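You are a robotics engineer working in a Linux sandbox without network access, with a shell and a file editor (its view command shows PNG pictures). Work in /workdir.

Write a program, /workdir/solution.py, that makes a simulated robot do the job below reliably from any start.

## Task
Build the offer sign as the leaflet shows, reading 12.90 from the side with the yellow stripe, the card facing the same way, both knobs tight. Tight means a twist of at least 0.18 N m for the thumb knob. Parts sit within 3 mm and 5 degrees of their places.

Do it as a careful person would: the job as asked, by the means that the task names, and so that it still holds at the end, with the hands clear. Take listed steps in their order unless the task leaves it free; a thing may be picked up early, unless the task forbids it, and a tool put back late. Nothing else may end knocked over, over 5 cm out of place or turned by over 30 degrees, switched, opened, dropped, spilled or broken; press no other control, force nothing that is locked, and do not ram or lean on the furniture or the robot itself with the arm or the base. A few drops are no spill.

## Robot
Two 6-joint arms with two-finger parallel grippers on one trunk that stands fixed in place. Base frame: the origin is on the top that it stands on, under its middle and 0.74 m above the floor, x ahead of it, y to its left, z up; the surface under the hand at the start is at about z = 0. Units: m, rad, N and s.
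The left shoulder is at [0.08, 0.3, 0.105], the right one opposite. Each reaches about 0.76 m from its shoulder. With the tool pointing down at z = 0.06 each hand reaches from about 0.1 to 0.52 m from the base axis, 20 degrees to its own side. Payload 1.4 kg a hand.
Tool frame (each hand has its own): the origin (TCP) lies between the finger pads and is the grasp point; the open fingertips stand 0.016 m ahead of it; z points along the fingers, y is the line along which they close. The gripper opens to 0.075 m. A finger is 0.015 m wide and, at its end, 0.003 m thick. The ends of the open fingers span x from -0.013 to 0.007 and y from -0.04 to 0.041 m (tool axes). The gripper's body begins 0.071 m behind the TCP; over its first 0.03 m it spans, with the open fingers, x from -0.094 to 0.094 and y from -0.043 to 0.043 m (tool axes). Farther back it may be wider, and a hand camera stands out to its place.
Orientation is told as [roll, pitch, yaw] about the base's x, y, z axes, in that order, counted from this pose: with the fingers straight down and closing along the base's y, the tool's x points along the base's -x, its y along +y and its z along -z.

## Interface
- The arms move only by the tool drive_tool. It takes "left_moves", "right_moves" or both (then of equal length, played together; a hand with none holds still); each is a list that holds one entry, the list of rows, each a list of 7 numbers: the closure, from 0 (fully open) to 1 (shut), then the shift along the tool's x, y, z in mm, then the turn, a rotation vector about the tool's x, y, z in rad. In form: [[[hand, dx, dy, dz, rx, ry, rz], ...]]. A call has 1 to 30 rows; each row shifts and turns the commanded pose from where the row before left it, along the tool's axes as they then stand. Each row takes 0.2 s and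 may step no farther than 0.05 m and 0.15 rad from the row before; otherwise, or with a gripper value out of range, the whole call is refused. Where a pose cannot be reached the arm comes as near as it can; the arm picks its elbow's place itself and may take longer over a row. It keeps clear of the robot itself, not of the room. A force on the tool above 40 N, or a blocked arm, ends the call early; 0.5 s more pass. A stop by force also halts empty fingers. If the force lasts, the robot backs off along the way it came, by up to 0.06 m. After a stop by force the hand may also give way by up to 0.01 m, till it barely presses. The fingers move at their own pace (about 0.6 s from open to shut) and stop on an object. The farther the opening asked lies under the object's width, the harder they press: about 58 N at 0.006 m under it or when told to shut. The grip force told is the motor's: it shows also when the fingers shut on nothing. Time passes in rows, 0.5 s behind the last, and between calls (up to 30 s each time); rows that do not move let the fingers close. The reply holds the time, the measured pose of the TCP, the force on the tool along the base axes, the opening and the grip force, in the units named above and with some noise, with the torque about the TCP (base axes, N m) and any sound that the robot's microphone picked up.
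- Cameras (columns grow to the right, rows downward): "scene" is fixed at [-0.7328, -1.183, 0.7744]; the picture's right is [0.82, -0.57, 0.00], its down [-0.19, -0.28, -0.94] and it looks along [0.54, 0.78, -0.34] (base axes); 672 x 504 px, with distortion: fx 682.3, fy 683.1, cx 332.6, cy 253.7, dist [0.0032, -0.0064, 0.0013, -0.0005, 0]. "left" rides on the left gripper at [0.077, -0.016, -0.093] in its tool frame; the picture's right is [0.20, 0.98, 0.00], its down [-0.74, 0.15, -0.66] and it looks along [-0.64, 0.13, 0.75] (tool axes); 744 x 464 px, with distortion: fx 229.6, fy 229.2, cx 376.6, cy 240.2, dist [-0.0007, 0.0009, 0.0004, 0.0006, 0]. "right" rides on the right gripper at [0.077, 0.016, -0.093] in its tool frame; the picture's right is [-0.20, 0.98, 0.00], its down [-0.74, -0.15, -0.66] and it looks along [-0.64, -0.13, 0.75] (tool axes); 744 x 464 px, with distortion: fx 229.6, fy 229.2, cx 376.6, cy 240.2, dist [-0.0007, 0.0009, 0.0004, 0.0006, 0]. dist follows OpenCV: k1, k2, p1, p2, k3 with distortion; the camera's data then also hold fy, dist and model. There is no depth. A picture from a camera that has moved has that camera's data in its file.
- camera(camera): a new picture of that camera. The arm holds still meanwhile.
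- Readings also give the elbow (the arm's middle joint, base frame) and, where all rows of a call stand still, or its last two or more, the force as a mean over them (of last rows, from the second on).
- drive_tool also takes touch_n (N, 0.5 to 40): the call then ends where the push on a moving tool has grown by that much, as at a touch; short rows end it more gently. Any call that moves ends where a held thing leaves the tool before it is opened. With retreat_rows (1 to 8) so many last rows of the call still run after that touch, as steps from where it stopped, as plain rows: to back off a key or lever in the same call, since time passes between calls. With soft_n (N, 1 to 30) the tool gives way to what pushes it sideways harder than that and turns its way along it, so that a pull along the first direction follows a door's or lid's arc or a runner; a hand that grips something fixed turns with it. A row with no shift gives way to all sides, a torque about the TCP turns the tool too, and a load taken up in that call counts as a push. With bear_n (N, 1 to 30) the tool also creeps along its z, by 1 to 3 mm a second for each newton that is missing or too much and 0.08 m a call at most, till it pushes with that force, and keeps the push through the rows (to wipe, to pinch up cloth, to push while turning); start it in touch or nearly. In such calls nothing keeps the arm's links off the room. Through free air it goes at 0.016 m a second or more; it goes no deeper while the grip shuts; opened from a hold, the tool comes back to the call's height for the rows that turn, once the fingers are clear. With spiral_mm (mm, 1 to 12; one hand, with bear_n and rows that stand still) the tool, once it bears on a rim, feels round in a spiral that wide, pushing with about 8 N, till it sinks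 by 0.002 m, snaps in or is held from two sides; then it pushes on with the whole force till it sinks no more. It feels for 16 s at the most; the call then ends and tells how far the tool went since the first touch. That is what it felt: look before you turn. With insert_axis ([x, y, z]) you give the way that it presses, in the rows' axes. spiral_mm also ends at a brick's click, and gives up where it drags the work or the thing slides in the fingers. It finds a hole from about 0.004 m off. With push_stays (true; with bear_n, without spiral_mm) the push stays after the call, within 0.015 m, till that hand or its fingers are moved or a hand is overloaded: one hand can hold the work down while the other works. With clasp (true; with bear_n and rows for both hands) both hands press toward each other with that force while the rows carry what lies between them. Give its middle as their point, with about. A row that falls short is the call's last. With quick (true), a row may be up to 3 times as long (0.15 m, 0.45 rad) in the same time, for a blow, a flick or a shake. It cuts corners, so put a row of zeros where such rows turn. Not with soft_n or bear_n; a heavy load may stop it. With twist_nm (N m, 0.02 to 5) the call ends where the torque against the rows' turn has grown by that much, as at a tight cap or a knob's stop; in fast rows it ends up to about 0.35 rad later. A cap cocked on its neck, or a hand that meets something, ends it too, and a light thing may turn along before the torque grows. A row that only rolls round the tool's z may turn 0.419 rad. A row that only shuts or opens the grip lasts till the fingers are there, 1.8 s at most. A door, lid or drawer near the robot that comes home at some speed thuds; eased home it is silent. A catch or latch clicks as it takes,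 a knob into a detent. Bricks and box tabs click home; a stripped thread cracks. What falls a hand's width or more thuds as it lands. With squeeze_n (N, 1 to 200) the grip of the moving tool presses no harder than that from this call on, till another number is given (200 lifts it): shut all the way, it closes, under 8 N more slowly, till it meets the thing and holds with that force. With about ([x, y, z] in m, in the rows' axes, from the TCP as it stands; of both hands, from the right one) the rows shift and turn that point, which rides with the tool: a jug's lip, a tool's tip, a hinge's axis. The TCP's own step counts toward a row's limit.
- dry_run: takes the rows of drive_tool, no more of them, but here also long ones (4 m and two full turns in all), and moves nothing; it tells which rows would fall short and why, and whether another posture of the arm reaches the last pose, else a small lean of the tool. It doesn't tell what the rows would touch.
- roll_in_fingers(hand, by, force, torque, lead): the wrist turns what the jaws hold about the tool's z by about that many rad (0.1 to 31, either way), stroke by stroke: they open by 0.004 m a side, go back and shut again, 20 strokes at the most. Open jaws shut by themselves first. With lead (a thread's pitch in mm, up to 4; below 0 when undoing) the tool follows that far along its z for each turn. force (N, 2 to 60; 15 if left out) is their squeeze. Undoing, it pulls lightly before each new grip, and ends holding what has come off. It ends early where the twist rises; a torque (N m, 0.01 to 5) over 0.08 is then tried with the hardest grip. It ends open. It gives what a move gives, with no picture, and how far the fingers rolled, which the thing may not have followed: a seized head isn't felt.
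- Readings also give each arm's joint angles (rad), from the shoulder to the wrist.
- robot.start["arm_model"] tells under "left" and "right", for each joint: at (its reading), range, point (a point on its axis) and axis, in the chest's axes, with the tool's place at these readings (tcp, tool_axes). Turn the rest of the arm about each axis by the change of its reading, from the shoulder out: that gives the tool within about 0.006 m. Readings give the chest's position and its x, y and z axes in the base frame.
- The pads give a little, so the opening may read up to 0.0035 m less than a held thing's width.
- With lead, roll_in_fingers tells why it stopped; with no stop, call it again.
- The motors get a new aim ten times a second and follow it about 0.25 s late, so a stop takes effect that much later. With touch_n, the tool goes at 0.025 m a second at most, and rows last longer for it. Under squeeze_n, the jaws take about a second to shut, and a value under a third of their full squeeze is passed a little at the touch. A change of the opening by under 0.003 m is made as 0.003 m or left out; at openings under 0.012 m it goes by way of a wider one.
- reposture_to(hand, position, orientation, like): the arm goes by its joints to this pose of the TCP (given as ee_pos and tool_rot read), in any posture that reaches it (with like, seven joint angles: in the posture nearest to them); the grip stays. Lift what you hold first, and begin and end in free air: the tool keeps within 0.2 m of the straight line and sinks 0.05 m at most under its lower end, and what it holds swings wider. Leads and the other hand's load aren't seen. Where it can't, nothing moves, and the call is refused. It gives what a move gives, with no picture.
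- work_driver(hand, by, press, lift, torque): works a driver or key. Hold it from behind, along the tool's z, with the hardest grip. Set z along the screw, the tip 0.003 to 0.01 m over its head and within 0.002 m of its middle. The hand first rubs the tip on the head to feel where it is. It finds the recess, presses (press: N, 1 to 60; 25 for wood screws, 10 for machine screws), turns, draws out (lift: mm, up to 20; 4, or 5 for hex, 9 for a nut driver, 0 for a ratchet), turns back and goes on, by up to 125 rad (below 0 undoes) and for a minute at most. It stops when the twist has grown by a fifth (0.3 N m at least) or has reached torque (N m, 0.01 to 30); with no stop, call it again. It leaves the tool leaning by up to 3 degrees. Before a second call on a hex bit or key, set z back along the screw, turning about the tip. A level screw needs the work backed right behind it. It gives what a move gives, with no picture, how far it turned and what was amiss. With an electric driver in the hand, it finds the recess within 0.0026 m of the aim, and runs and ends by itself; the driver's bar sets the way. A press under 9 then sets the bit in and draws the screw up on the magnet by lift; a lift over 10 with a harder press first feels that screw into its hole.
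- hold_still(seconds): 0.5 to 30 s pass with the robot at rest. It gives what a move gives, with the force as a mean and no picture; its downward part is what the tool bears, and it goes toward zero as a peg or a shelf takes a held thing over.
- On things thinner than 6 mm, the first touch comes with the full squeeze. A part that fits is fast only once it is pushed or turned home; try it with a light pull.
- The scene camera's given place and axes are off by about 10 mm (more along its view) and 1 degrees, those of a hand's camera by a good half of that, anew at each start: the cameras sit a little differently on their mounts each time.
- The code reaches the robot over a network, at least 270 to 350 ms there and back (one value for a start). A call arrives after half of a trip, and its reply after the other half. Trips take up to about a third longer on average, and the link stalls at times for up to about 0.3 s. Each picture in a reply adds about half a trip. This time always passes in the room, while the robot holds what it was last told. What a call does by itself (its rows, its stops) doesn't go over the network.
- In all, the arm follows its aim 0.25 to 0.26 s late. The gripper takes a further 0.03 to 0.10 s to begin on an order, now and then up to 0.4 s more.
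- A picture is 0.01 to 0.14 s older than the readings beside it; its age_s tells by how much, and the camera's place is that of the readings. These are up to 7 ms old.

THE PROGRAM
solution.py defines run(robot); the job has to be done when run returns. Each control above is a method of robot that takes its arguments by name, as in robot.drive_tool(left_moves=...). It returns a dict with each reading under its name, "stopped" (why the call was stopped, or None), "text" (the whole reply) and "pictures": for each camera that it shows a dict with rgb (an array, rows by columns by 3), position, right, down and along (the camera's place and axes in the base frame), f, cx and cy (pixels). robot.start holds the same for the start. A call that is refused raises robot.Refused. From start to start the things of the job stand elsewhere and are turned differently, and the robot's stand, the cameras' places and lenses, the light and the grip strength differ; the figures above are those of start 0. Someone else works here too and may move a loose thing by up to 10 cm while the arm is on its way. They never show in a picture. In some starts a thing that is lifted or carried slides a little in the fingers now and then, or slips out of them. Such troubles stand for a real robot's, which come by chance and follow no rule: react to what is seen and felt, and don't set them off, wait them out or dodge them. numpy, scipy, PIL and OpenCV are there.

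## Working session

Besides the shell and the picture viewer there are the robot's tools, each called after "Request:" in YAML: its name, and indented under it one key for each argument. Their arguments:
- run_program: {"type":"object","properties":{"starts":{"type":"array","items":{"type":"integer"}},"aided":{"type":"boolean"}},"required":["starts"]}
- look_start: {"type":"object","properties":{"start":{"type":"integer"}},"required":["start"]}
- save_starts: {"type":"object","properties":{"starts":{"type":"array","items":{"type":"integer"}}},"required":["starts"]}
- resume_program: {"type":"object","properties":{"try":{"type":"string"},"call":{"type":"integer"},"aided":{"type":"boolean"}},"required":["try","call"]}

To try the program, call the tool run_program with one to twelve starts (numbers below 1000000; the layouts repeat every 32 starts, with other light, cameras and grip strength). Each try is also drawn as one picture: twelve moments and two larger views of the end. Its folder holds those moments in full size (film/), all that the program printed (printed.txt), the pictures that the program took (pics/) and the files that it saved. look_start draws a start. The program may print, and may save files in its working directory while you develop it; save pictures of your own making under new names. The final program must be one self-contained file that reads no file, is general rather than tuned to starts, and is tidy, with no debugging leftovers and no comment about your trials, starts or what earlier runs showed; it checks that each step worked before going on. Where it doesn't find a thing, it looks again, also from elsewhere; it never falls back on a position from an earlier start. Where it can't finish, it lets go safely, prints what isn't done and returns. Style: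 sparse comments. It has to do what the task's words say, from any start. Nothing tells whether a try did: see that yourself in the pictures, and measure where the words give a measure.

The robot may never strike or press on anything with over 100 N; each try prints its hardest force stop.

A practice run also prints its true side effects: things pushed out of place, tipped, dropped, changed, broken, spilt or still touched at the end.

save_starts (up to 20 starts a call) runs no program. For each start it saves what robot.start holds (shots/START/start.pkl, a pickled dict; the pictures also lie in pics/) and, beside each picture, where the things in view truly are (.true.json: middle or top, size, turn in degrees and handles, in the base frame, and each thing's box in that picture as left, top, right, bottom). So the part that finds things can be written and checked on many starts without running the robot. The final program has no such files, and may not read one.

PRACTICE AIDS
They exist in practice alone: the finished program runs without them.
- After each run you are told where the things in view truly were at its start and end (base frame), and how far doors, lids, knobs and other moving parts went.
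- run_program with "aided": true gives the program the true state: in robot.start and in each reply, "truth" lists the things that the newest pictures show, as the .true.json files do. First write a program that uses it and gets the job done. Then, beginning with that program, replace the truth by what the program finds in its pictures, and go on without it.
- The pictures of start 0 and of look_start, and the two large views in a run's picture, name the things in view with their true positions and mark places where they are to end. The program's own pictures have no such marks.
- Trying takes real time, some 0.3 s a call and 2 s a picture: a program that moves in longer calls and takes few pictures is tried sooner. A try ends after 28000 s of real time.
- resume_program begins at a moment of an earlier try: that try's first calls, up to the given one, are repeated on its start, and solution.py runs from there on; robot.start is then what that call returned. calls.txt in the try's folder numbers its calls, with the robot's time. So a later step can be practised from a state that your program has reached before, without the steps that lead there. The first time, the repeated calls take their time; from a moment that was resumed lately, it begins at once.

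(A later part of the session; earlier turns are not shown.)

```bash
cd /workdir; cat src/m_handle.py src/n_seats.py src/p_knobs.py
```

```text
# ---------------------------------------------------------------- picking up and putting down

IN_HAND = np.array([1.5, 0.3, 1.5, 10, 30, 10]) * 1e-3
SLIDING = np.array([6, 0.3, 6, 15, 130, 15]) * 1e-3
SEATED = np.array([1, 0.7, 1, 10, 5, 10]) * 1e-3
UNSEATED = np.array([2, 2, 4, 40, 25, 25]) * 1e-3
PUSHED = np.array([5, 5, 1, 40, 40, 25]) * 1e-3
PADS = frame(TIP)
WIGGLES = 0.002, 0.0035, 0.005


def foot_points(shape):
    return grid([-0.5, 0.5], [0], [-0.5]) * shape.size


class Handler(Grasper):
    """Takes parts up and brings them to their seats, guided by the cameras."""

    def __init__(self, robot):
        super().__init__(robot)
        self.built, self.trusted, self.unread = set(), set(), set()
        self.tried, self.lost, self.taken_from = [], [], None

    def stand_off(self, arm, T, lift):
        """A posture that keeps the tool by about lift above T."""
        inward = unit((arm.home - pos(T)) * [1, 1, 0])
        ways = np.array([EZ, EZ + 0.5 * inward, EZ + inward, 0.6 * EZ, 0.6 * EZ + inward, 0.3 * EZ])
        q = arm.solve(shifted(T, lift * ways))
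        q = q[within_limits(q)]
        q = q[self.clearance(arm, q, arm.gap, self.obstacles([arm.held]), self.load_of(arm)) > 0.015]
        return q[0] if len(q) else arm.solve(T)

    def loose_things(self):
        return [thing for thing in self.known() if not thing.arm and thing.T[2, 3] < LYING
                and thing not in (self.base, self.leaflet, *self.built, *self.stowed)]

    def check_table(self, arm, target):
        """Look whether the target, and the loose things about it, are still in their places."""
        loose = [thing for thing in self.loose_things()
                 if norm(pos(thing.T) - pos(target.T)) < 0.13 + thing.shape.size[0] / 2]
        picture = self.snap(arm)
        self.take_in(picture, skip=loose)
        shares = {thing: self.locate(thing, [picture], thing.scatter(ON_TABLE)) for thing in loose}
        note("check", [min(shares[thing], default=-1) for thing in sorted(loose, key=lambda t: t is not target)], target)
        for thing in loose:
            if min(shares[thing], default=1) < (0.35 if thing is target else 0.2) and thing not in self.trusted:
                raise Astray(thing)

    def approach(self, arm, thing, grasp):
        """Bring the open fingers around a thing, looking at it on the way."""
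        def entry():
            T = self.way_out(arm, thing, thing.T, thing.T @ grasp, arm.gap)
            if T is None:
                raise Trouble(f"no way in to the {thing.name}")
            return T

        self.go(arm, self.stand_off(arm, entry(), max(0.075 - apply(entry(), TIP)[2], 0.03)))
        self.check_table(arm, thing)
        self.go(arm, arm.solve(entry()))
        self.check_table(arm, thing)
        start = arm.tool()
        self.drive.line(arm, thing.T @ grasp, push=0)
        if norm(pos(arm.tool()) - pos(thing.T @ grasp)) > 0.011:
            self.drive.line(arm, start, push=0)
            raise Trouble(f"the hand does not get to the {thing.name}")

    def pinch(self, arm, thing, grasp, width):
        """Shut the fingers on the thing between them; False, with the hand drawn back, if they miss it."""
        self.look(arm)
        note("at", None, thing)
        self.drive.settle(arm, thing.pose() @ grasp, TIP[None], 0.0012, tries=3)
        self.drive.grip(arm, 0, 30 if thing in (self.card, *self.tiles) else 200)
        note("gap", arm.gap, None)
        if not max(width - 0.005, width / 3) < arm.gap < width + 0.003:
            self.drive.grip(arm, max(width, arm.gap) + OPENING)
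            self.withdraw(arm, thing)
            return False
        slip = between(PADS, inv(arm.tool()) @ thing.pose() @ grasp @ PADS) * [1, 0, 1, 0, 1, 0]
        self.put(thing, nudged(PADS, slip) @ inv(grasp @ PADS), IN_HAND, arm, TIP)
        arm.held, arm.held_gap = thing, arm.gap
        return True

    def fetch(self, thing, plan):
        arm = plan.arm
        self.tried.append((arm, thing.T @ plan.grasp))
        self.park(self.other(arm))
        self.drive.grip(arm, plan.width + OPENING)
        self.approach(arm, thing, plan.grasp)
        self.taken_from = thing.T
        if not self.pinch(arm, thing, plan.grasp, plan.width):
            raise Astray(thing)
        self.stowed = [each for each in self.stowed if each is not thing]
        self.drive.line(arm, shifted(arm.tool(), LIFT[0]))
        self.look(arm)
        note("lifted", None, thing)

    def hand_over(self, arm, meeting):
        """Hold a thing out, let the other hand take it, and draw back."""
        thing, taker = arm.held, self.other(arm)
        self.go(arm, self.drive.reach(arm, [meeting.place() @ inv(thing.T)])[0])
        self.drive.grip(taker, meeting.width + OPENING)
        self.look_with_both(arm, thing)
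        self.go(taker, self.drive.reach(taker, [thing.pose() @ meeting.grasp @ BACKING[-1]])[0])
        for backing in BACKING[[2, 0]]:
            self.look_with_both(arm, thing)
            self.drive.line(taker, thing.pose() @ meeting.grasp @ backing, push=0)
        if not self.pinch(taker, thing, meeting.grasp, meeting.width):
            raise Trouble(f"the {taker.name} hand misses the {thing.name}")
        arm.held = None
        self.drive.grip(arm, arm.gap + OPENING)
        self.drive.line(arm, arm.tool() @ BACKING[-1])
        self.park(arm)

    def watch(self, arm, seat):
        """Bring the other arm's camera to where it sees the held thing meet its seat, across this arm's view."""
        thing, watcher = arm.held, self.other(arm)
        corners = grid([-0.5, 0, 0.5], [-0.5, 0.5], [-0.5, 0, 0.5]) * (thing.shape.size + 0.004)
        points = np.vstack([apply(thing.pose(), corners), *apply(seat.poses()[[0, 1]], corners[::3] + 0.004 * EZ)])
        own_ray = unit(pos(arm.tool() @ arm.lens()) - points.mean(0))

        def merit(shown, rays, q):
            ray = rays.mean(1)
            return (3.5 * shown.mean(1) * ramp(norm(ray), 0.75, 0.2) * (0.3 + 0.7 * norm(np.cross(unit(ray), own_ray)))
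                    * ramp(unit(ray)[:, 2], 1.2, 0.7) * ramp(pos(watcher.tool(q))[:, 2], 0.04, 0.16))

        centres, radii = arm.balls(self.drive.reach(arm, seat.poses()[[0, -1]] @ inv(thing.T)), FULL_GAP)
        taboo = [(frame(centre), np.full(3, radius))
                 for balls in centres for centre, radius in zip(balls, radii) if radius > 0.015]
        q, worth = self.viewpoint(watcher, points, merit, [thing], taboo)
        note("watch", worth, None)
        if worth > 0.3:
            self.visit(watcher, q)

    def look_with_both(self, arm, thing):
        """Measure a thing that is held, or has just been let go, with both cameras. Gives the shares that they find."""
        keep(self, arm, thing)
        pictures = [self.snap(each) for each in (self.other(arm), arm)]
        pictures = [picture for picture in pictures if agreement(self.take_in(picture, skip=[thing])) > 0.45]
        if thing.arm:
            self.loosen(thing, thing.scatter(IN_HAND / 2, TIP))
        shares = self.locate(thing, pictures, thing.scatter(SLIDING, TIP) if thing.arm else thing.scatter(UNSEATED))
        note("both", shares, thing)
        return shares

    def align(self, arm, seat):
        thing = arm.held
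        points = foot_points(thing.shape)
        for _ in range(4):
            self.look_with_both(arm, thing)
            T = seat.poses()[0]
            if norm((apply(thing.pose(), points) - apply(T, points)) * [1, 1, 0.3]).max() < 0.0009:
                break
            self.drive.settle(arm, T @ inv(thing.T), apply(thing.T, points), 0.0007)

    def above(self, arm, T):
        """How far the held thing's foot is above where it would be at T."""
        points = foot_points(arm.held.shape)
        return (apply(arm.held.pose(), points) - apply(T, points))[:, 2].mean()

    def wiggle(self, arm, T, radius, depth=0.004):
        """Circle the held thing about its place, bearing down lightly, so that it drops in where it fits."""
        thing = arm.held
        level = shifted(T, (self.above(arm, T) - depth) * EZ)
        angles = np.arange(29) * np.pi / 4 + RNG.uniform(0, 2 * np.pi)
        size = np.interp(np.arange(29), [0, 20, 24, 28], [0.2, 1, 1, 0]) * radius
        moves = np.zeros((29, 6))
        moves[:, :3] = size[:, None] * rot(2, angles)[..., 0] * [0.5 if thing in self.tiles else 1, 1, 1] @ axes(T).T
        moves[:, 5] = size * np.sin(0.37 * angles) * min(1 / thing.shape.size[0], 12)
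        self.drive.follow(arm, self.drive.reach(arm, nudged(level, moves) @ inv(thing.T)), push=0, rest=1)

    def work_in(self, arm, T):
        """Wiggle the held thing down to T, in wider circles while it does not sink."""
        lowest, misses = self.above(arm, T), 0
        while self.above(arm, T) > 0.003:
            if misses == len(WIGGLES):
                raise Trouble(f"the {arm.held.name} does not go in")
            self.wiggle(arm, T, WIGGLES[misses])
            note(" wiggled", self.above(arm, T), arm.held)
            misses += 1
            if self.above(arm, T) < lowest - 0.0015:
                lowest, misses = self.above(arm, T), 0

    def lower(self, arm, seat):
        thing = arm.held
        for k in range(1, len(seat.path)):
            T = seat.poses()[k]
            self.drive.line(arm, shifted(T, -0.002 * EZ * (seat.path[k, 2] == 0)) @ inv(thing.T), 0.002, push=0)
            if seat.path[k, 0] != seat.path[k - 1, 0] and seat.path[k, 2] > 0:
                self.drive.settle(arm, T @ inv(thing.T), apply(thing.T, foot_points(thing.shape)), 0.0012, tries=3)
            note("down %.3f" % seat.path[k][2], self.above(arm, T), thing)
            self.work_in(arm, T)

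    def back_out(self, arm, seat):
        """Lift the held thing straight off a seat that it is on, and draw it out sideways if it comes in so."""
        way, offset = pos(seat.poses()[[0, -1]]) - pos(arm.held.pose())
        for step in (max(way[2], 0) * EZ, way * [1, 1, 0] * (seat.path[0, 1] != 0)):
            if norm(offset[:2]) < 0.02 and norm(step) > 0.002:
                self.drive.line(arm, shifted(arm.tool(), step), 0.003, push=0)

    def withdraw(self, arm, thing):
        T = self.way_out(arm, thing, thing.pose(), arm.tool(), arm.gap, alone=False)
        self.drive.line(arm, shifted(arm.tool(), -0.025 * arm.tool()[:3, 2]) if T is None else T)

    def unhand(self, arm, T, spread=ON_TABLE):
        self.put(arm.held, T, spread)
        arm.held = None

    def release(self, arm, T, spread):
        thing = arm.held
        self.unhand(arm, T, spread)
        self.drive.grip(arm, arm.gap + OPENING + 0.002)
        self.withdraw(arm, thing)

    def insert(self, arm, seat):
        """Put the held thing into its seat, let go, and see that it has stayed there."""
        thing = arm.held
        self.back_out(arm, seat)
        self.go(arm, self.stand_off(arm, seat.poses()[0] @ inv(thing.T), 0.025))
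        self.watch(arm, seat)
        self.look_with_both(arm, thing)
        self.go(arm, self.drive.reach(arm, [seat.poses()[0] @ inv(thing.T)])[0])
        self.align(arm, seat)
        self.lower(arm, seat)
        along = apply(inv(seat.place()), pos(thing.pose())) * EX if thing in self.tiles else np.zeros(3)
        self.release(arm, seat.place() @ frame(along), SEATED)
        for tile in self.built.intersection(self.tiles) if thing in self.tiles else ():
            self.loosen(tile, np.outer(*2 * [np.r_[0.0015 * tile.T[:3, 0], 0, 0, 0]]))
        shares = self.look_with_both(arm, thing) or [0]
        if max(shares) < 0.72 and np.mean(shares) < (0.45 if thing in self.knobs else 0.55):
            raise Astray(thing)

    def set_down(self, arm, seat):
        thing = arm.held
        self.go(arm, self.stand_off(arm, seat.poses()[0] @ inv(thing.T), 0.02))
        self.watch(arm, seat)
        self.look_with_both(arm, thing)
        self.go(arm, self.drive.reach(arm, [seat.poses()[0] @ inv(thing.T)])[0])
        self.drive.line(arm, shifted(seat.poses()[-1], -0.002 * EZ) @ inv(thing.T), 0.003, push=0)
        self.release(arm, seat.place(), ON_TABLE)
        self.check_table(arm, thing)
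# ---------------------------------------------------------------- where the parts go

TILE_PLACES = dict(zip(PRICE, np.array([-63.5, -30, -3.5, 23.5, 60.5]) * MM))
FEET = {POST: 0.014, TILE_RAIL: 0.04, CARD_RAIL: 0.094, CARD: 0.105, TOP_RAIL: 0.162, KNOB: 0.179}
FEET.update(dict.fromkeys(TILES.values(), 0.048))
SHOULDER, STUD_TOP, KNOB_HOME = 0.162, 0.184, 0.184


def place(shape, x=0, yaw=0):
    """A part's place in the frame of the base."""
    return frame((x, 0, FEET[shape] + (shape.size[2] - BASE.size[2]) / 2), rot(2, yaw))


def rises(*heights):
    return np.outer(heights, EZ)


def post_seats(base, x):
    return [Seat(base, place(POST, x, yaw), rises(0.03, 0.015, 0)) for yaw in np.arange(4) * QUARTER]


def rail_seats(base, shape, drops):
    heights = np.r_[STUD_TOP + np.array([0.007, -0.007]), SHOULDER - np.arange(0.007, 0.2, 0.025)]
    heights -= FEET[shape]
    return [Seat(base, place(shape, 0, yaw), rises(*heights[heights > drop + 0.004], drop), 25 * drop)
            for yaw in (0, np.pi) for drop in drops]


def tile_seats(rail, mark):
    """A tile comes in clear of its inner neighbour, from above or from a side, and closes up to it.

    The outer ones push the row together.
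    """
    shape, x = TILES[mark], TILE_PLACES[mark]
    clear, push = 0.006 * np.sign(x) * (mark != "."), -0.0015 * np.sign(x) * (mark in "10")
    local, end = inv(place(TILE_RAIL)) @ place(shape, x), [(clear, 0, 0.01), (push, 0, 0.01), (push / 2, 0, 0)]
    return [Seat(rail, local, [(clear, 0, 0.056), *end]),
            *(Seat(rail, local, [(clear, y, 0.014), (clear, y / 2, 0.014), *end], 0.7) for y in (-0.034, 0.034))]


def card_seats(rail):
    return [Seat(rail, inv(place(CARD_RAIL)) @ place(CARD), rises(0.014, 0))]


def knob_seats(base, x):
    return [Seat(base, place(KNOB, x, yaw), rises(0.012, 0)) for yaw in np.arange(12) * np.pi / 6]


def holder_seats(holder, shape):
    return [Seat(holder, frame(spot, rot(2, yaw)), rises(0.03, 0.015, 0)) for spot in IN_HOLDER.get(shape, ())
            for yaw in np.arange(0, 4, 1 if shape is POST else 2) * QUARTER]
# ---------------------------------------------------------------- turning the knobs

KNOB_GAP, LIGHT_GRIP, TIGHT = 0.04, 8, 0.32
SINKING = np.array([0, 0, 0.6, 0, 0, 0]) * 1e-3


class Turner(Handler):
    """Runs a knob down with a grip that slips when it seats, then twists it tight by the wrist's torque."""

    def stroke_for(self, knob):
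        """The arm, its grasp and the yaws of the longest clockwise stroke about the knob."""
        boxes, yaws, strokes = self.obstacles([knob]), np.arange(0, -4 * np.pi, -0.1), []
        for arm, tilt in itertools.product(self.arms, np.arange(-0.8, 0.81, 0.1)):
            grasp = frame(0.004 * EZ, rot(1, tilt) @ DOWN) @ frame(-0.009 * EZ)
            q = arm.solve(frame(pos(knob.T), rot(2, yaws)) @ grasp)
            free = within_limits(q, 0.08)
            free[free] = self.clearance(arm, q[free], KNOB_GAP, boxes, working=True, alone=True) > TIGHTEST
            runs = np.split(np.arange(len(yaws)), np.flatnonzero(np.diff(free)) + 1)
            strokes += [(0.1 * len(run) - abs(tilt), arm, grasp, yaws[run]) for run in runs if free[run].sum() > 6]
        if not strokes:
            raise Failure("a knob is out of reach for turning")
        return max(strokes, key=lambda stroke: stroke[0])[1:]

    def twist(self, arm, knob, step):
        """Turn on about the knob in small steps, giving the wrist's torque about the upright after each."""
        start, centre = arm.tool(), frame(pos(knob.T))
        for k in itertools.count(1):
            goals = self.drive.reach(arm, [centre @ frame(R=rot(2, -step * k)) @ inv(centre) @ start])
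            self.drive.follow(arm, goals, push=1e-9)
            arm.goal = goals[-1]
            yield self.drive.reply[arm.name + "_wrist_torque"][2]

    def twists_tight(self, arm, knob, idle, room):
        """Twist the firmly held knob for as long as it resists; whether it took the torque wanted."""
        last = 0
        for k, torque in zip(range(int(room / 0.04)), self.twist(arm, knob, 0.04)):
            note("twist", torque - idle, None)
            if min(torque - idle, last + 0.05) > TIGHT:
                return True
            if k >= 3 and torque - idle < 0.08:
                break
            last = torque - idle
        return False

    def tighten(self, knob):
        (arm, grasp, yaws), drive = self.stroke_for(knob), self.drive
        note("stroke " + arm.name, [yaws[0], yaws[-1], grasp[2, 0]], knob)
        self.park(self.other(arm))
        drive.grip(arm, KNOB_GAP)
        knob.T = frame(pos(knob.T), rot(2, yaws[0]))
        self.approach(arm, knob, grasp)
        idle, tight = np.median(list(itertools.islice(self.twist(arm, knob, 0.04), 6))[2:]), False
        note("idle", idle, None)

        def tools(angles):
            return frame(pos(knob.T), rot(2, angles)) @ grasp

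        drive.line(arm, tools(yaws[0]))
        for turns in np.arange(0, 11, (yaws[0] - yaws[-1]) / 2 / np.pi):
            self.loosen(knob, knob.scatter(SINKING))
            self.look(arm)
            note("turn %.1f" % turns, None, knob)
            drive.settle(arm, tools(yaws[0]), 0.009 * EZ[None], 0.0012, tries=2)
            firm = turns > 4 or knob.T[2, 3] < KNOB_HOME + 0.001
            drive.grip(arm, 0, 200 if firm else LIGHT_GRIP)
            if arm.gap < 0.02:
                drive.grip(arm, KNOB_GAP)
                self.withdraw(arm, knob)
                raise Astray(knob)
            tight = firm and self.twists_tight(arm, knob, idle, min(yaws[0] - yaws[-1], 0.8))
            if tight:
                break
            goals = drive.reach(arm, tools(yaws[2 * firm:]))
            drive.follow(arm, goals, np.array([drive.lead(arm, q, -3 * EZ, TIP) for q in goals]), squeeze_n=LIGHT_GRIP)
            drive.grip(arm, KNOB_GAP)
            drive.follow(arm, drive.reach(arm, tools(yaws[::-1])))
        drive.grip(arm, KNOB_GAP)
        self.withdraw(arm, knob)
        self.loosen(knob, knob.scatter(SINKING))
        self.look(arm)
        note("turned", None, knob)
        if not tight or knob.T[2, 3] > KNOB_HOME + 0.003:
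            raise Trouble("the knob does not tighten")
```

```bash
cd /workdir; export OMP_NUM_THREADS=1; cat tools/ed.py; python - <<'E'
import sys;sys.path.insert(0,'tools')
from ed import *
rep('j1','(-0.27, 0.47), (-1, 1))','(-0.33, 0.47), (-1, 1))',1)
rep('j1','''    def on_bench(self, points):
        T, half = BENCH
        return (abs(apply(inv(self.base.T @ T), points.reshape(-1, 3))) < half).all(1).reshape(points.shape[:-1])

    def vacant(self, points):
        return self.on_bench(points) & (gaps_to_boxes(points, 0, self.boxes()) > 0.004)
''','''    def vacant(self, points, margin=0):
        """Which points are clear of all known things, and on the bench by margin."""
        inside = (abs(apply(inv(self.base.T @ BENCH[0]), points.reshape(-1, 3))) < BENCH[1] - margin).all(1)
        return inside.reshape(points.shape[:-1]) & (gaps_to_boxes(points, 0, self.boxes()) > 0.004)
''',1)
rep('k_','self.vacant(places + 0.005 * EZ) &','self.vacant(places + 0.005 * EZ, 0.06) &',1)
E
grep -v ODD runs/033_start102/log.txt | cut -c1-190 | awk '$1>=690 && $1<=1010' | grep -v "twist\|turn [0-9]" | head -120
```

```text
def _p(p): return p if '/' in p else __import__('glob').glob('/workdir/src/'+p+'*.py')[0]
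def sub(p,a,b,new):
    p=_p(p);s=open(p).read();assert s.count(a)==1,(p,a,s.count(a));i=s.index(a);j=s.index(b,i+1) if b else len(s);open(p,'w').write(s[:i]+new+s[j:])
def rep(p,a,b,n=1):
    p=_p(p);s=open(p).read();assert s.count(a)==n,(p,a,s.count(a));open(p,'w').write(s.replace(a,b))
 692 both [0.8558 0.7705] top rail bel [-0.4, -0.7, 168.6] tilt [-1.3, -2.0] yaw -179.8 err [1.0, 0.7, 0.6] 0.2 t0
 692 plan [0.2765 1.     1.     0.    ] knob bel [-188.3, 48.9, 9.8] tilt [-8.1, 2.8] yaw 37.5 err [-0.2, 0.8, -0.2] -13.5 t0
 700 check [0.525  0.9778] knob bel [-188.3, 48.9, 9.8] tilt [-8.1, 2.8] yaw 37.5 err [-0.2, 0.8, -0.2] -13.5 t0
 702 check [0.0227 0.9828] knob bel [-188.3, 48.9, 9.8] tilt [-8.1, 2.8] yaw 37.5
 702 trouble: the knob is not where it was None knob bel [-188.3, 48.9, 9.8] tilt [-8.1, 2.8] yaw 37.5
 721 guess 0.2317
 721 hit knob [0.488 0.284 0.01 ] 0.6417
 721 found None knob bel [-247.0, 44.4, 10.0] tilt [0.3, 0.2] yaw -158.2 err [-0.2, 1.3, 0.0] -29.2 t0
 721 plan [0.3213 1.     1.     0.    ] knob bel [-247.0, 44.4, 10.0] tilt [0.3, 0.2] yaw -158.2 err [-0.2, 1.3, 0.0] -29.2 t0
 725 check [0.625] knob bel [-246.8, 44.0, 10.0] tilt [0.2, 0.4] yaw -158.1 err [0.0, 0.9, -0.0] -29.1 t0
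 727 check [0.6512] knob bel [-246.6, 44.0, 10.0] tilt [0.1, 0.4] yaw -157.6 err [0.1, 0.8, 0.0] -28.6 t0
 729 at None knob bel [-246.6, 44.0, 10.1] tilt [-0.3, 1.0] yaw -156.7 err [0.2, 0.8, 0.1] -27.7 t0
 730 gap 0.0267
 732 lifted None knob bel [-244.6, 41.2, 30.4] tilt [-45.3, 34.9] yaw -157.5 err [0.7, -0.6, 0.4] -29.5 t1 hand [-0.6, 0.1, 12.5]
 734 watch 2.8683
 738 both [0.7368 0.8936] knob bel [-100.3, 2.2, 226.4] tilt [-3.8, -6.9] yaw -179.5 err [0.1, 0.8, 0.4] -29.5 t2 hand [0.2, 0.3, 12.8]
 741 both [0.9    0.8511] knob bel [-99.7, -0.4, 200.6] tilt [-3.8, -6.4] yaw 179.9 err [-0.0, 0.3, 0.6] -29.1 t1 hand [-0.3, 0.0, 13.1]
 742 down 0.000 0.0016 knob bel [-98.4, -1.2, 190.6] tilt [-2.8, -8.3] yaw 180.0 err [0.6, 1.6, 0.6] -29.0 t1 hand [0.7, 1.1, 12.7]
 746 both [0.9118 0.5333] knob bel [-100.3, 0.1, 190.3] tilt [4.6, 5.5] yaw -180.0 err [0.2, 0.1, 0.3] -29.0 t0
 746 stroke left [-5.5    -7.7    -0.6442] knob bel [-100.3, 0.1, 190.3] tilt [4.6, 5.5] yaw -180.0 err [0.2, 0.1, 0.3] -29.0 t0
 752 check [] knob bel [-99.8, 0.3, 190.4] tilt [2.1, 3.6] yaw 179.9 err [0.7, 0.3, 0.4] -29.1 t0
 754 check [] knob bel [-99.8, 0.3, 190.4] tilt [-1.6, 2.6] yaw 179.9 err [0.6, 0.3, 0.4] -29.1 t0
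 761 idle 0.05
 900 turned None knob bel [-99.5, 0.1, 185.7] tilt [-1.6, 3.1] yaw 179.7 err [0.9, 0.1, 1.7] -9.3 t0
 900 plan [ 2.6325 -1.      0.      0.    ] knob bel [-170.5, 386.3, 10.0] tilt [-4.9, 1.7] yaw 19.7 err [0.6, 0.2, 0.0] 34.7 t0
 908 check [0.625] knob bel [-170.5, 386.3, 10.0] tilt [-4.9, 1.6] yaw 19.3 err [0.6, 0.2, 0.0] 34.3 t0
 910 check [1.] knob bel [-170.5, 386.3, 10.0] tilt [-4.9, 1.9] yaw 19.1 err [0.6, 0.3, 0.0] 34.1 t0
 912 at None knob bel [-170.6, 386.4, 10.0] tilt [-4.6, 2.0] yaw 18.8 err [0.6, 0.3, 0.0] 33.8 t0
 916 gap 0.0
 918 trouble: the knob is not where it was None knob bel [-170.6, 386.4, 10.0] tilt [-4.6, 2.0] yaw 18.8 err [17.5, -8.2, -4.0] -34.2 t90
 938 guess 0.0
 938 hit knob [ 0.694 -0.009  0.014] 0.7801
 949 found None knob bel [-186.9, 395.7, 14.7] tilt [-788.9, 614.0] yaw -127.9 err [1.1, 1.1, 0.7] -0.9 t90
 949 plan None knob bel [-186.9, 395.7, 14.7] tilt [-788.9, 614.0] yaw -127.9 err [1.1, 1.1, 0.7] -0.9 t90
 949 rake right [4.1641 0.     0.074  0.    ] knob bel [-186.9, 395.7, 14.7] tilt [-788.9, 614.0] yaw -127.9 err [1.1, 1.1, 0.7] -0.9 t90
 955 check [0.7656] knob bel [-187.1, 396.2, 14.0] tilt [-790.2, 612.3] yaw -127.8 err [1.0, 1.6, 0.0] -0.8 t90
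 958 landed [12.2  9.5 30.5] knob bel [-187.1, 396.2, 14.0] tilt [-790.2, 612.3] yaw -127.8 err [0.2, 0.9, 0.0] -0.8 t90
 959 dragged [12.8 14.6 32.3] knob bel [-187.1, 396.2, 14.0] tilt [-790.2, 612.3] yaw -127.8 err [0.2, 0.9, 0.0] -0.8 t90
 960 dragged [-10.7   8.3 -33.8] knob bel [-187.1, 396.2, 14.0] tilt [-790.2, 612.3] yaw -127.8 err [-35.8, 14.3, 4.0] -36.8 t0
 982 guess 0.0
 982 hit knob [ 0.655 -0.025  0.01 ] 0.7446
 993 found None knob bel [-149.8, 382.5, 10.2] tilt [8.0, 41.8] yaw -165.4 err [0.1, 0.6, 0.2] 15.6 t0
 993 plan [ 2.708 -1.     0.     0.   ] knob bel [-149.8, 382.5, 10.2] tilt [8.0, 41.8] yaw -165.4 err [0.1, 0.6, 0.2] 15.6 t0
1001 check [ 0.775 -1.   ] knob bel [-149.7, 382.5, 10.3] tilt [0.6, 44.4] yaw -165.4 err [0.2, 0.6, 0.3] 15.6 t0
1003 check [ 0.8444 -1.    ] knob bel [-149.5, 382.5, 10.4] tilt [-2.9, 38.4] yaw -165.3 err [0.4, 0.6, 0.4] 15.7 t0
1005 at None knob bel [-149.7, 382.5, 10.2] tilt [-4.0, 33.2] yaw -165.2 err [0.2, 0.6, 0.2] 15.8 t0
1009 gap 0.0267
```

```bash
cd /workdir; cat src/i_drive.py; awk '$1>=905 && $1<=918' runs/033_start102/calls.txt | cut -c1-250; grep "ODD 9[01]" runs/033_start102/log.txt | cut -c1-300; ls runs/033_start102
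```

```text
# ---------------------------------------------------------------- driving

def rows_through(q):
    poses = chain(q)[2]
    steps = inv(poses[:-1]) @ poses[1:]
    return np.c_[pos(steps) / MM, log_rot(axes(steps))]


class Driver:
    """Sends joint paths as rows, leading each joint by the lag that its friction causes."""

    def __init__(self, robot, arms):
        self.robot, self.arms, self.reply = robot, arms, None
        self.take(robot.hold_still(seconds=1.5))
        self.tool_from_camera = {arm: inv(camera_told(robot.camera(camera=arm.name)["pictures"][arm.name]))
                                 @ pose_told(self.reply, arm.name) for arm in arms}

    def take(self, reply):
        self.reply = reply
        for arm in self.arms:
            arm.read(reply)
        return reply

    def picture(self, arm):
        shot = self.robot.camera(camera=arm.name)["pictures"][arm.name]
        arm.read_pose(camera_told(shot) @ self.tool_from_camera[arm])
        return Picture(arm, self.arms, shot)

    def anchor(self, arm, aim):
        """Rows only add to the commanded pose, and one that falls short offsets it; this sets it outright."""
        for q in (aim, arm.q):
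            T = shifted(chain(q)[2], arm.home)
            like = np.insert(q * [-arm.side, 1, 1, 1, arm.side, arm.side] + [0, 0, 0, 0, np.pi / 2, 0], 2, 0)
            angles = Rotation.from_matrix(axes(T) @ DOWN).as_euler("xyz")
            with suppress(self.robot.Refused):
                self.take(self.robot.reposture_to(hand=arm.name, position=pos(T).tolist(),
                                                  orientation=angles.tolist(), like=like.tolist()))
                break
        arm.aim, arm.goal, arm.lean = q.copy(), arm.q.copy(), np.zeros(6)

    def send(self, arm, aims, rest=2, **options):
        path = [arm.aim]
        for aim in np.clip([*aims] + [aims[-1]] * rest, LOW + 0.004, HIGH - 0.004):
            for count in itertools.count(1):
                rows = rows_through(np.linspace(path[-1], aim, count + 1))
                if norm(rows[:, :3]).max() < 49 and norm(rows[:, 3:]).max() < 0.148:
                    break
            path += list(np.linspace(path[-1], aim, count + 1)[1:])
        path, later = np.array(path[:31]), path[31:]
        rows = np.c_[np.full(len(path) - 1, arm.closure), rows_through(path)].round(9)
        self.command(arm, moves=[rows.tolist()], **options)
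        arm.aim = path[-1]
        if "out of reach" in self.reply["text"]:
            self.anchor(arm, arm.q)
        if later:
            self.send(arm, later, 0, **options)

    def command(self, arm, moves, **options):
        try:
            stopped = self.take(self.robot.drive_tool(**{arm.name + "_moves": moves}, **options))["stopped"]
        except self.robot.Refused as refusal:
            stopped = refusal
        if stopped or arm.has_lost():
            self.anchor(arm, arm.q)
            raise Astray(arm.held) if arm.has_lost() else Trouble(f"the {arm.name} arm stopped: {stopped}")

    def allows(self, arm, q):
        """Whether the robot's guard against touching its own body lets an arm take a posture."""
        rows = np.c_[np.zeros(12), rows_through(np.linspace(arm.aim, q, 13))].round(9)
        with suppress(self.robot.Refused):
            text = self.robot.dry_run(**{arm.name + "_moves": [rows.tolist()]})["text"]
            return not ("robot's body" in text and "no clear posture" in text)
        return True

    def follow(self, arm, goals, push=None, rest=2, **options):
        """Take the joints through goals. With push, a lead for their aims, the hand is meant to touch."""
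        aims, start, end = [], arm.q, goals[-1]
        busy = abs(np.array(goals) - start).max(0) > 0.0015
        for goal in goals:
            step = goal - arm.goal
            arm.lean = busy * np.where(abs(step) > 1e-4, np.sign(step), arm.lean)
            arm.way = np.clip(arm.way + busy * step / 0.002, -1, 1)
            aims.append(self.neutral(arm, goal) + arm.lean * arm.lag)
            arm.goal = goal
        self.send(arm, np.array(aims) + (0 if push is None else push), rest, **options)
        beyond = chain(arm.q)[2][2, 3] < chain(end)[2][2, 3]
        if push is None or beyond and not np.any(push):
            miss = np.clip(end - arm.q, -0.012, 0.012) * abs(arm.lean) * (abs(arm.q - start) > 0.002)
            arm.bias = np.clip(arm.bias + 0.4 * miss, -0.02, 0.02)
            arm.lag = np.clip(arm.lag + 0.25 * miss * arm.lean, 0.5 * FRICTION_LAG, 1.8 * FRICTION_LAG)
        arm.goal = arm.q.copy()

    def travel(self, arm, corners):
        if abs(corners[-1] - arm.q).max() > 0.5:
            self.anchor(arm, arm.q)
        goals, last = [], arm.goal
        for corner in corners:
            poses = chain(np.linspace(last, corner, 9))[2]
            steps = between(poses[:-1], poses[1:])
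            count = 3 + int(8 * max(norm(steps[:, :3]).max() / 0.04, norm(steps[:, 3:]).max() / 0.13))
            pace = np.minimum(np.minimum(np.arange(count), np.arange(count)[::-1]) * 0.45 + 0.25, 1)
            goals += list(last + (corner - last) * (pace.cumsum() / pace.sum())[:, None])
            last = corner
        self.follow(arm, goals)

    def rise(self, arm):
        """Straight up from wherever the hand is, pitching it only as far as the wrist needs."""
        T = chain(arm.q)[2]
        pitches = exp_rot(np.arange(0, 1.2, 0.03)[:, None] * -chain(arm.q)[1][1])
        goals = []
        for lift in np.arange(0.02, max(0.245 - T[2, 3], 0.03), 0.02):
            q = joint_angles(frame(pos(T) + lift * EZ, pitches @ axes(T)))
            goals += list(q[within_limits(q)][:1])
        self.anchor(arm, goals[0] if goals else arm.q)
        if goals:
            self.follow(arm, goals)

    def reach(self, arm, poses):
        """Joint goals that take the tool through poses."""
        way = np.clip(arm.way + (arm.solve(poses[-1], arm.way) - arm.q) / 0.002, -1, 1)
        goals = arm.solve(np.array(poses), way)
        if not within_limits(goals, -0.01).all():
            raise Trouble(f"out of the {arm.name} arm's reach")
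        return goals

    def line(self, arm, T, pace=0.004, push=None, **options):
        """Straight to T, at so many metres a row."""
        start = arm.tool()
        step = between(start, T)
        count = int(max(norm(step[:3]), norm(step[3:]) / 8) / pace) + 2
        self.follow(arm, self.reach(arm, nudged(start, step * np.linspace(0, 1, count + 1)[1:, None])), push, **options)

    def lead(self, arm, q, force, point):
        """How far the aims must lead for the hand to push with force at a point of the tool's frame."""
        return arm.jacobian(q).T @ np.r_[force, np.cross(apply(arm.tool(q), point), force)] / STIFFNESS

    def neutral(self, arm, q):
        """The aim that would hold the arm at q if its joints had no friction."""
        return q + arm.bias + (self.lead(arm, q, arm.held.shape.weight * EZ, pos(arm.held.T)) if arm.held else 0)

    def settle(self, arm, T, points, tolerance, tries=6):
        """Jog sticking joints with short pulses till points of the tool lie as they would at T."""
        extra = np.full(6, 0.005)
        for _ in range(tries):
            if norm(apply(arm.tool(), points) - apply(T, points)).max() < tolerance:
                return True
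            goal, start = self.reach(arm, [T])[0], arm.q
            way = np.sign(goal - start) * (abs(goal - start) > [0.001, 0.001, 0.001, 0.0015, 0.0015, 0.002])
            self.send(arm, self.neutral(arm, goal) + np.outer([1, 0], way * (arm.lag + extra)), rest=1)
            share = (arm.q - start) * way / np.maximum(abs(goal - start), 1e-4)
            extra += abs(way) * np.select([share < 0.3, share > 1.6], [0.003, -0.003], 0)
            arm.way = np.clip(arm.way + (arm.q - start) / 0.002, -1, 1)
            arm.goal, arm.lean = arm.q.copy(), np.zeros(6)
        return False

    def grip(self, arm, gap, squeeze=200):
        arm.closure, arm.lean = float(np.clip(1 - gap / FULL_GAP, 0, 1)), np.zeros(6)
        self.send(arm, [self.neutral(arm, arm.q)], rest=4 if gap else 8, squeeze_n=squeeze)
        arm.goal = arm.q.copy()
905 2228.7 s reposture_to
906 2235.5 s drive_tool
907 2237.6 s drive_tool
908 2237.9 s camera
909 2240.4 s drive_tool
910 2240.8 s camera
911 2243.6 s drive_tool
912 2244.1 s camera
913 2245.8 s drive_tool
914 2247.3 s drive_tool
915 2248.7 s drive_tool
916 2251.4 s drive_tool
917 2253.2 s drive_tool
918 2256.2 s drive_tool
calls.txt
film.png
log.txt
looks.pkl
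printed.txt
s0.pkl
s1.pkl
s2.pkl
s3.pkl
s4.pkl
s5.pkl
s6.pkl
s7.pkl
s8.pkl
solution.py
truths.pkl
```

```bash
cd /workdir; cat src/b_arm.py
```

```text
# ---------------------------------------------------------------- the arms

DOWN = np.diag([-1.0, 1.0, -1.0])
LOW = np.array([-2.58, -1.535, 0.035, -1.535, -1.535, -2.059])
HIGH = np.array([2.58, 2.059, 3.054, 1.535, 1.535, 2.059])
UPPER_ARM, FOREARM, WRIST_DROP = 0.264, np.array([0.245, 0, 0.06]), 0.074
ELBOW_BEND = np.arctan2(FOREARM[2], FOREARM[0])
WRIST_TO_TCP = np.array([0.044, 0, 0.1663])
STIFFNESS = np.array([80.0, 80, 80, 10, 10, 10])
FRICTION_LAG = np.array([7, 15, 14, 14, 12, 11]) * 1e-3
FULL_GAP = 0.075

# Rows of an arm's calibration: per joint an offset, a drift, sag under weight, play against the
# travel, play under weight and a gain; then the mount's and the camera's six small errors.
OFFSET, DRIFT, SAG, PLAY, SLACK, GAIN, MOUNT, LENS = range(8)
CAL_MEAN, CAL_SPREAD = np.zeros((2, 8, 6))
CAL_MEAN[SAG] = np.array([0, 0.8, 1.4, 4, 1, 0]) * 1e-3
CAL_MEAN[PLAY] = np.array([-3, -1, -0.4, -0.8, -1.5, -1.7]) * 1e-3
CAL_MEAN[MOUNT, 4] = -0.013
CAL_SPREAD[:] = np.array([[10, 12, 12, 45, 28, 45], [1, 2, 1.2, 1.5, 2.5, 2.5], [0, 0.7, 1.2, 3, 3, 3],
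                          [1.5, 1, 1, 1.2, 2.5, 2], [0, 1.5, 0.5, 2, 2, 2], [3, 3, 2, 2, 4, 2],
                          [12, 6, 4, 10, 10, 8], [5, 5, 5, 7, 7, 7]]) * 1e-3


def chain(q):
    """Joint points, joint axes and the tool's frame, counted from the shoulder."""
    q = np.moveaxis(q, -1, 0)
    swing = rot(2, q[0])
    wrist = swing @ rot(1, q[1] + q[2] + q[3] - np.pi)
    hand = wrist @ rot(0, q[4])
    R = hand @ rot(2, q[5]) @ DOWN
    shoulder = 0.02 * swing[..., 0]
    elbow = shoulder + UPPER_ARM * (swing @ rot(1, q[1]))[..., 2]
    knuckle = elbow + swing @ rot(1, q[1] + q[2] - np.pi / 2) @ FOREARM
    centre = knuckle - WRIST_DROP * wrist[..., 2]
    points = np.stack([0 * shoulder, shoulder, elbow, knuckle, centre, centre], -2)
    pitch = swing[..., 1]
    spindles = np.stack([swing[..., 2], pitch, pitch, pitch, wrist[..., 0], hand[..., 2]], -2)
    return points, spindles, frame(centre + R @ WRIST_TO_TCP, R)


def joint_angles(T):
    """Inverse of chain; NaN where the pose is out of reach."""
    centre = pos(T) - axes(T) @ WRIST_TO_TCP
    swing = np.arctan2(centre[..., 1], centre[..., 0])
    M = rot(2, -swing) @ axes(T) @ DOWN
    pitch = np.arctan2(M[..., 0, 2], M[..., 2, 2])
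    r = norm(centre[..., :2]) - 0.02 + WRIST_DROP * np.sin(pitch)
    z = centre[..., 2] + WRIST_DROP * np.cos(pitch)
    fore = norm(FOREARM)
    c = (r * r + z * z - UPPER_ARM ** 2 - fore ** 2) / (2 * UPPER_ARM * fore)
    bend = np.arccos(np.where((abs(c) < 1) & (norm(centre[..., :2]) > 0.05), c, np.nan))
    lean = np.arctan2(r, z) - np.arctan2(fore * np.sin(bend), UPPER_ARM + fore * np.cos(bend))
    elbow = bend + ELBOW_BEND
    return np.stack([swing, lean, elbow, pitch + np.pi - lean - elbow,
                     -np.arcsin(np.clip(M[..., 1, 2], -1, 1)),
                     np.arctan2(M[..., 1, 0], M[..., 1, 1])], -1)


def within_limits(q, margin=0.05):
    return ((q > LOW + margin) & (q < HIGH - margin)).all(-1) & (q[..., 2] > ELBOW_BEND + 0.2)


def weight_torque(q):
    points, spindles, tool = chain(q)
    centres = np.concatenate([(points[..., 1:5, :] + points[..., 2:, :]) / 2,
                              apply(tool, [[-0.04, 0, -0.095]])], -2)
    weights = -9.81 * np.array([1.47, 0.98, 0.47, 0.35, 0.6])
    borne = np.triu(np.ones((6, 6)))[:, 1:] * weights
    levers = borne @ centres - borne.sum(1)[:, None] * points
    return (np.cross(levers, EZ) * spindles).sum(-1)


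def finger_thickness(z):
    return np.interp(z, [-0.053, -0.012, 0.016], [0.0245, 0.0072, 0.0023])


FINGER_BACK = np.array([[-53, -48, -39, -29, -14, 16], [-91, -72, -56, -45, -30, -6]]) * MM


def finger_back(z):
    return np.interp(z, *FINGER_BACK)


def finger_balls():
    """Balls (x, y, z, radius) that fill a finger, with small ones along its edges; y counts from the pad."""
    balls = []
    for z in np.array([14.5, 9, 3, -4, -12, -21, -31, -43, -60]) * MM:
        r = finger_thickness(z) / 2
        back, front = finger_back(z + r / 3) + r, 0.007 - r
        count = int((front - back) / max(1.8 * r, 0.007)) + 2
        balls += [(x, r, z, r) for x in np.linspace(back, front, count)]
    balls += [(finger_back(z) + 0.0015, 0.0015, z, 0.0015) for z in np.arange(0.006, -0.016, -0.004)]
    balls += [(0.0055, 0.0015, z, 0.0015) for z in np.arange(-0.002, -0.025, -0.006)]
    balls += [(0.005, finger_thickness(z) - 0.002, z, 0.003) for z in np.arange(-0.025, -0.06, -0.008)]
    for x in np.arange(-0.031, -0.09, -0.0065):
        z = np.interp(x, *FINGER_BACK[::-1])
        balls += [(x + 0.002, y, z - 0.003, 0.0035) for y in (0.0055, finger_thickness(z) - 0.002)]
    return np.array(balls)


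FINGER, LIMB_BALLS = finger_balls(), 13
PALM = np.vstack([grid(np.linspace(-0.085, -0.003, 6), [-0.034, -0.016, 0, 0.016, 0.034], [-0.079], [0.0105]),
                  grid([-0.022, -0.011, 0], [-0.018, -0.006, 0.006, 0.018], [-0.07], [0.008]),
                  grid([-0.044], [0], [-0.105, -0.13, -0.16, -0.19], [0.033]),
                  [(x, -0.003 - 0.17 * x, -0.111, 0.007) for x in np.arange(0, 0.07, 0.011)],
                  [(0.088, -0.019, -0.106, 0.017)]])


def pose_told(reply, name):
    turn = Rotation.from_euler("xyz", reply[name + "_tool_rot"]).as_matrix()
    return frame(reply[name + "_ee_pos"], turn @ DOWN)


def camera_told(shot):
    return frame(shot["position"], exp_rot(log_rot(np.array([shot["right"], shot["down"], shot["along"]]).T)))


class Arm:
    """An arm's state as read, and its true shape as far as the pictures have told it."""

    def __init__(self, name, index):
        self.name, self.side = name, 1 if name == "left" else -1
        self.home = np.array([0.06, 0.3 * self.side, 0.105])
        self.cal, self.slots = CAL_MEAN.copy(), index + np.arange(CAL_MEAN.size).reshape(8, 6)
        self.q = self.aim = self.goal = None
        self.way, self.lean, self.seen_at, self.bias = np.zeros((4, 6))
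        self.lag = FRICTION_LAG.copy()
        self.gap, self.closure, self.held, self.held_gap = FULL_GAP, 0.0, None, 0.0

    def has_lost(self):
        return self.held is not None and self.gap < 0.45 * self.held_gap

    def read(self, reply):
        q = np.array(reply[self.name + "_joint angles"])[[0, 1, 3, 4, 5, 6]]
        self.q = (q - [0, 0, 0, 0, np.pi / 2, 0]) * [-self.side, 1, 1, 1, self.side, self.side]
        self.gap = reply[self.name + "_finger_gap"]
        self.read_pose(pose_told(reply, self.name))

    def read_pose(self, T):
        """A told pose has finer steps than the told joint angles."""
        q = joint_angles(shifted(T, -self.home))
        if abs(q - self.q).max() < 0.1:
            self.q = q

    def terms(self, q, way):
        torque, one = weight_torque(q), np.ones_like(q)
        return np.stack([one, one, torque, way * one, np.tanh(torque / 0.03),
                         q - [0, 0.5, 1.3, 1, 0, 0]], -2)

    def error(self, q, way):
        return (self.terms(q, way) * self.cal[:MOUNT]).sum(-2)

    def mount(self):
        return nudged(frame(self.home), self.cal[MOUNT])

    def lens(self):
        s = self.side
        R = np.array([[0.2028 * s, 0.9792, 0], [-0.7388, 0.153 * s, -0.6563],
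                      [-0.6427, 0.1331 * s, 0.7545]]).T
        return nudged(frame([0.0775, -0.0168 * s, -0.0938], exp_rot(log_rot(R))), self.cal[LENS])

    def links(self, q=None, way=0):
        if q is None:
            q, way = self.q, self.way
        points, spindles, tool = chain(q + self.error(q, way))
        mount = self.mount()
        return apply(mount, points), spindles @ axes(mount).T, mount @ tool

    def tool(self, q=None, way=0):
        return self.links(q, way)[2]

    def solve(self, T, way=0):
        """The readings at which the tool truly stands at T."""
        q = joint_angles(inv(self.mount()) @ T)
        return q - self.error(q - self.cal[OFFSET], way)

    def jacobian(self, q, way=0):
        points, spindles, _ = self.links(q, way)
        return np.vstack([np.cross(points, spindles).T, spindles.T])

    def balls(self, q, gap):
        """Centres and radii of balls that fill the arm, the fingers first."""
        points, spindles, tool = self.links(q)
        hand = np.vstack([FINGER, FINGER * [1, -1, 1, 1], PALM * [1, self.side, 1, 1]])
        spread = np.repeat([EY / 2, -EY / 2, 0 * EY], [len(FINGER), len(FINGER), len(PALM)], 0)
        shoulder, elbow, knuckle, centre = np.moveaxis(points[..., 1:5, :], -2, 0)
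        bow = unit(np.cross(knuckle - elbow, spindles[..., 2, :]))
        motor = spindles[..., 4, :]
        limbs = [(shoulder + t * (elbow - shoulder), 0.048) for t in (0.4, 0.6, 0.8, 1)]
        limbs += [(elbow + t * (knuckle - elbow) + 0.045 * (1 - t) * bow, 0.04)
                  for t in (0.2, 0.36, 0.52, 0.68, 0.84)]
        limbs += [(knuckle, 0.048), (centre + 0.045 * motor, 0.036), (centre + 0.08 * motor, 0.039),
                  ((knuckle + centre) / 2 + 0.04 * motor, 0.036)]
        centres = np.concatenate([apply(tool, hand[:, :3] + np.multiply.outer(gap, spread)),
                                  np.stack([c for c, _ in limbs], -2)], -2)
        return centres, np.r_[hand[:, 3], [r for _, r in limbs]]
```

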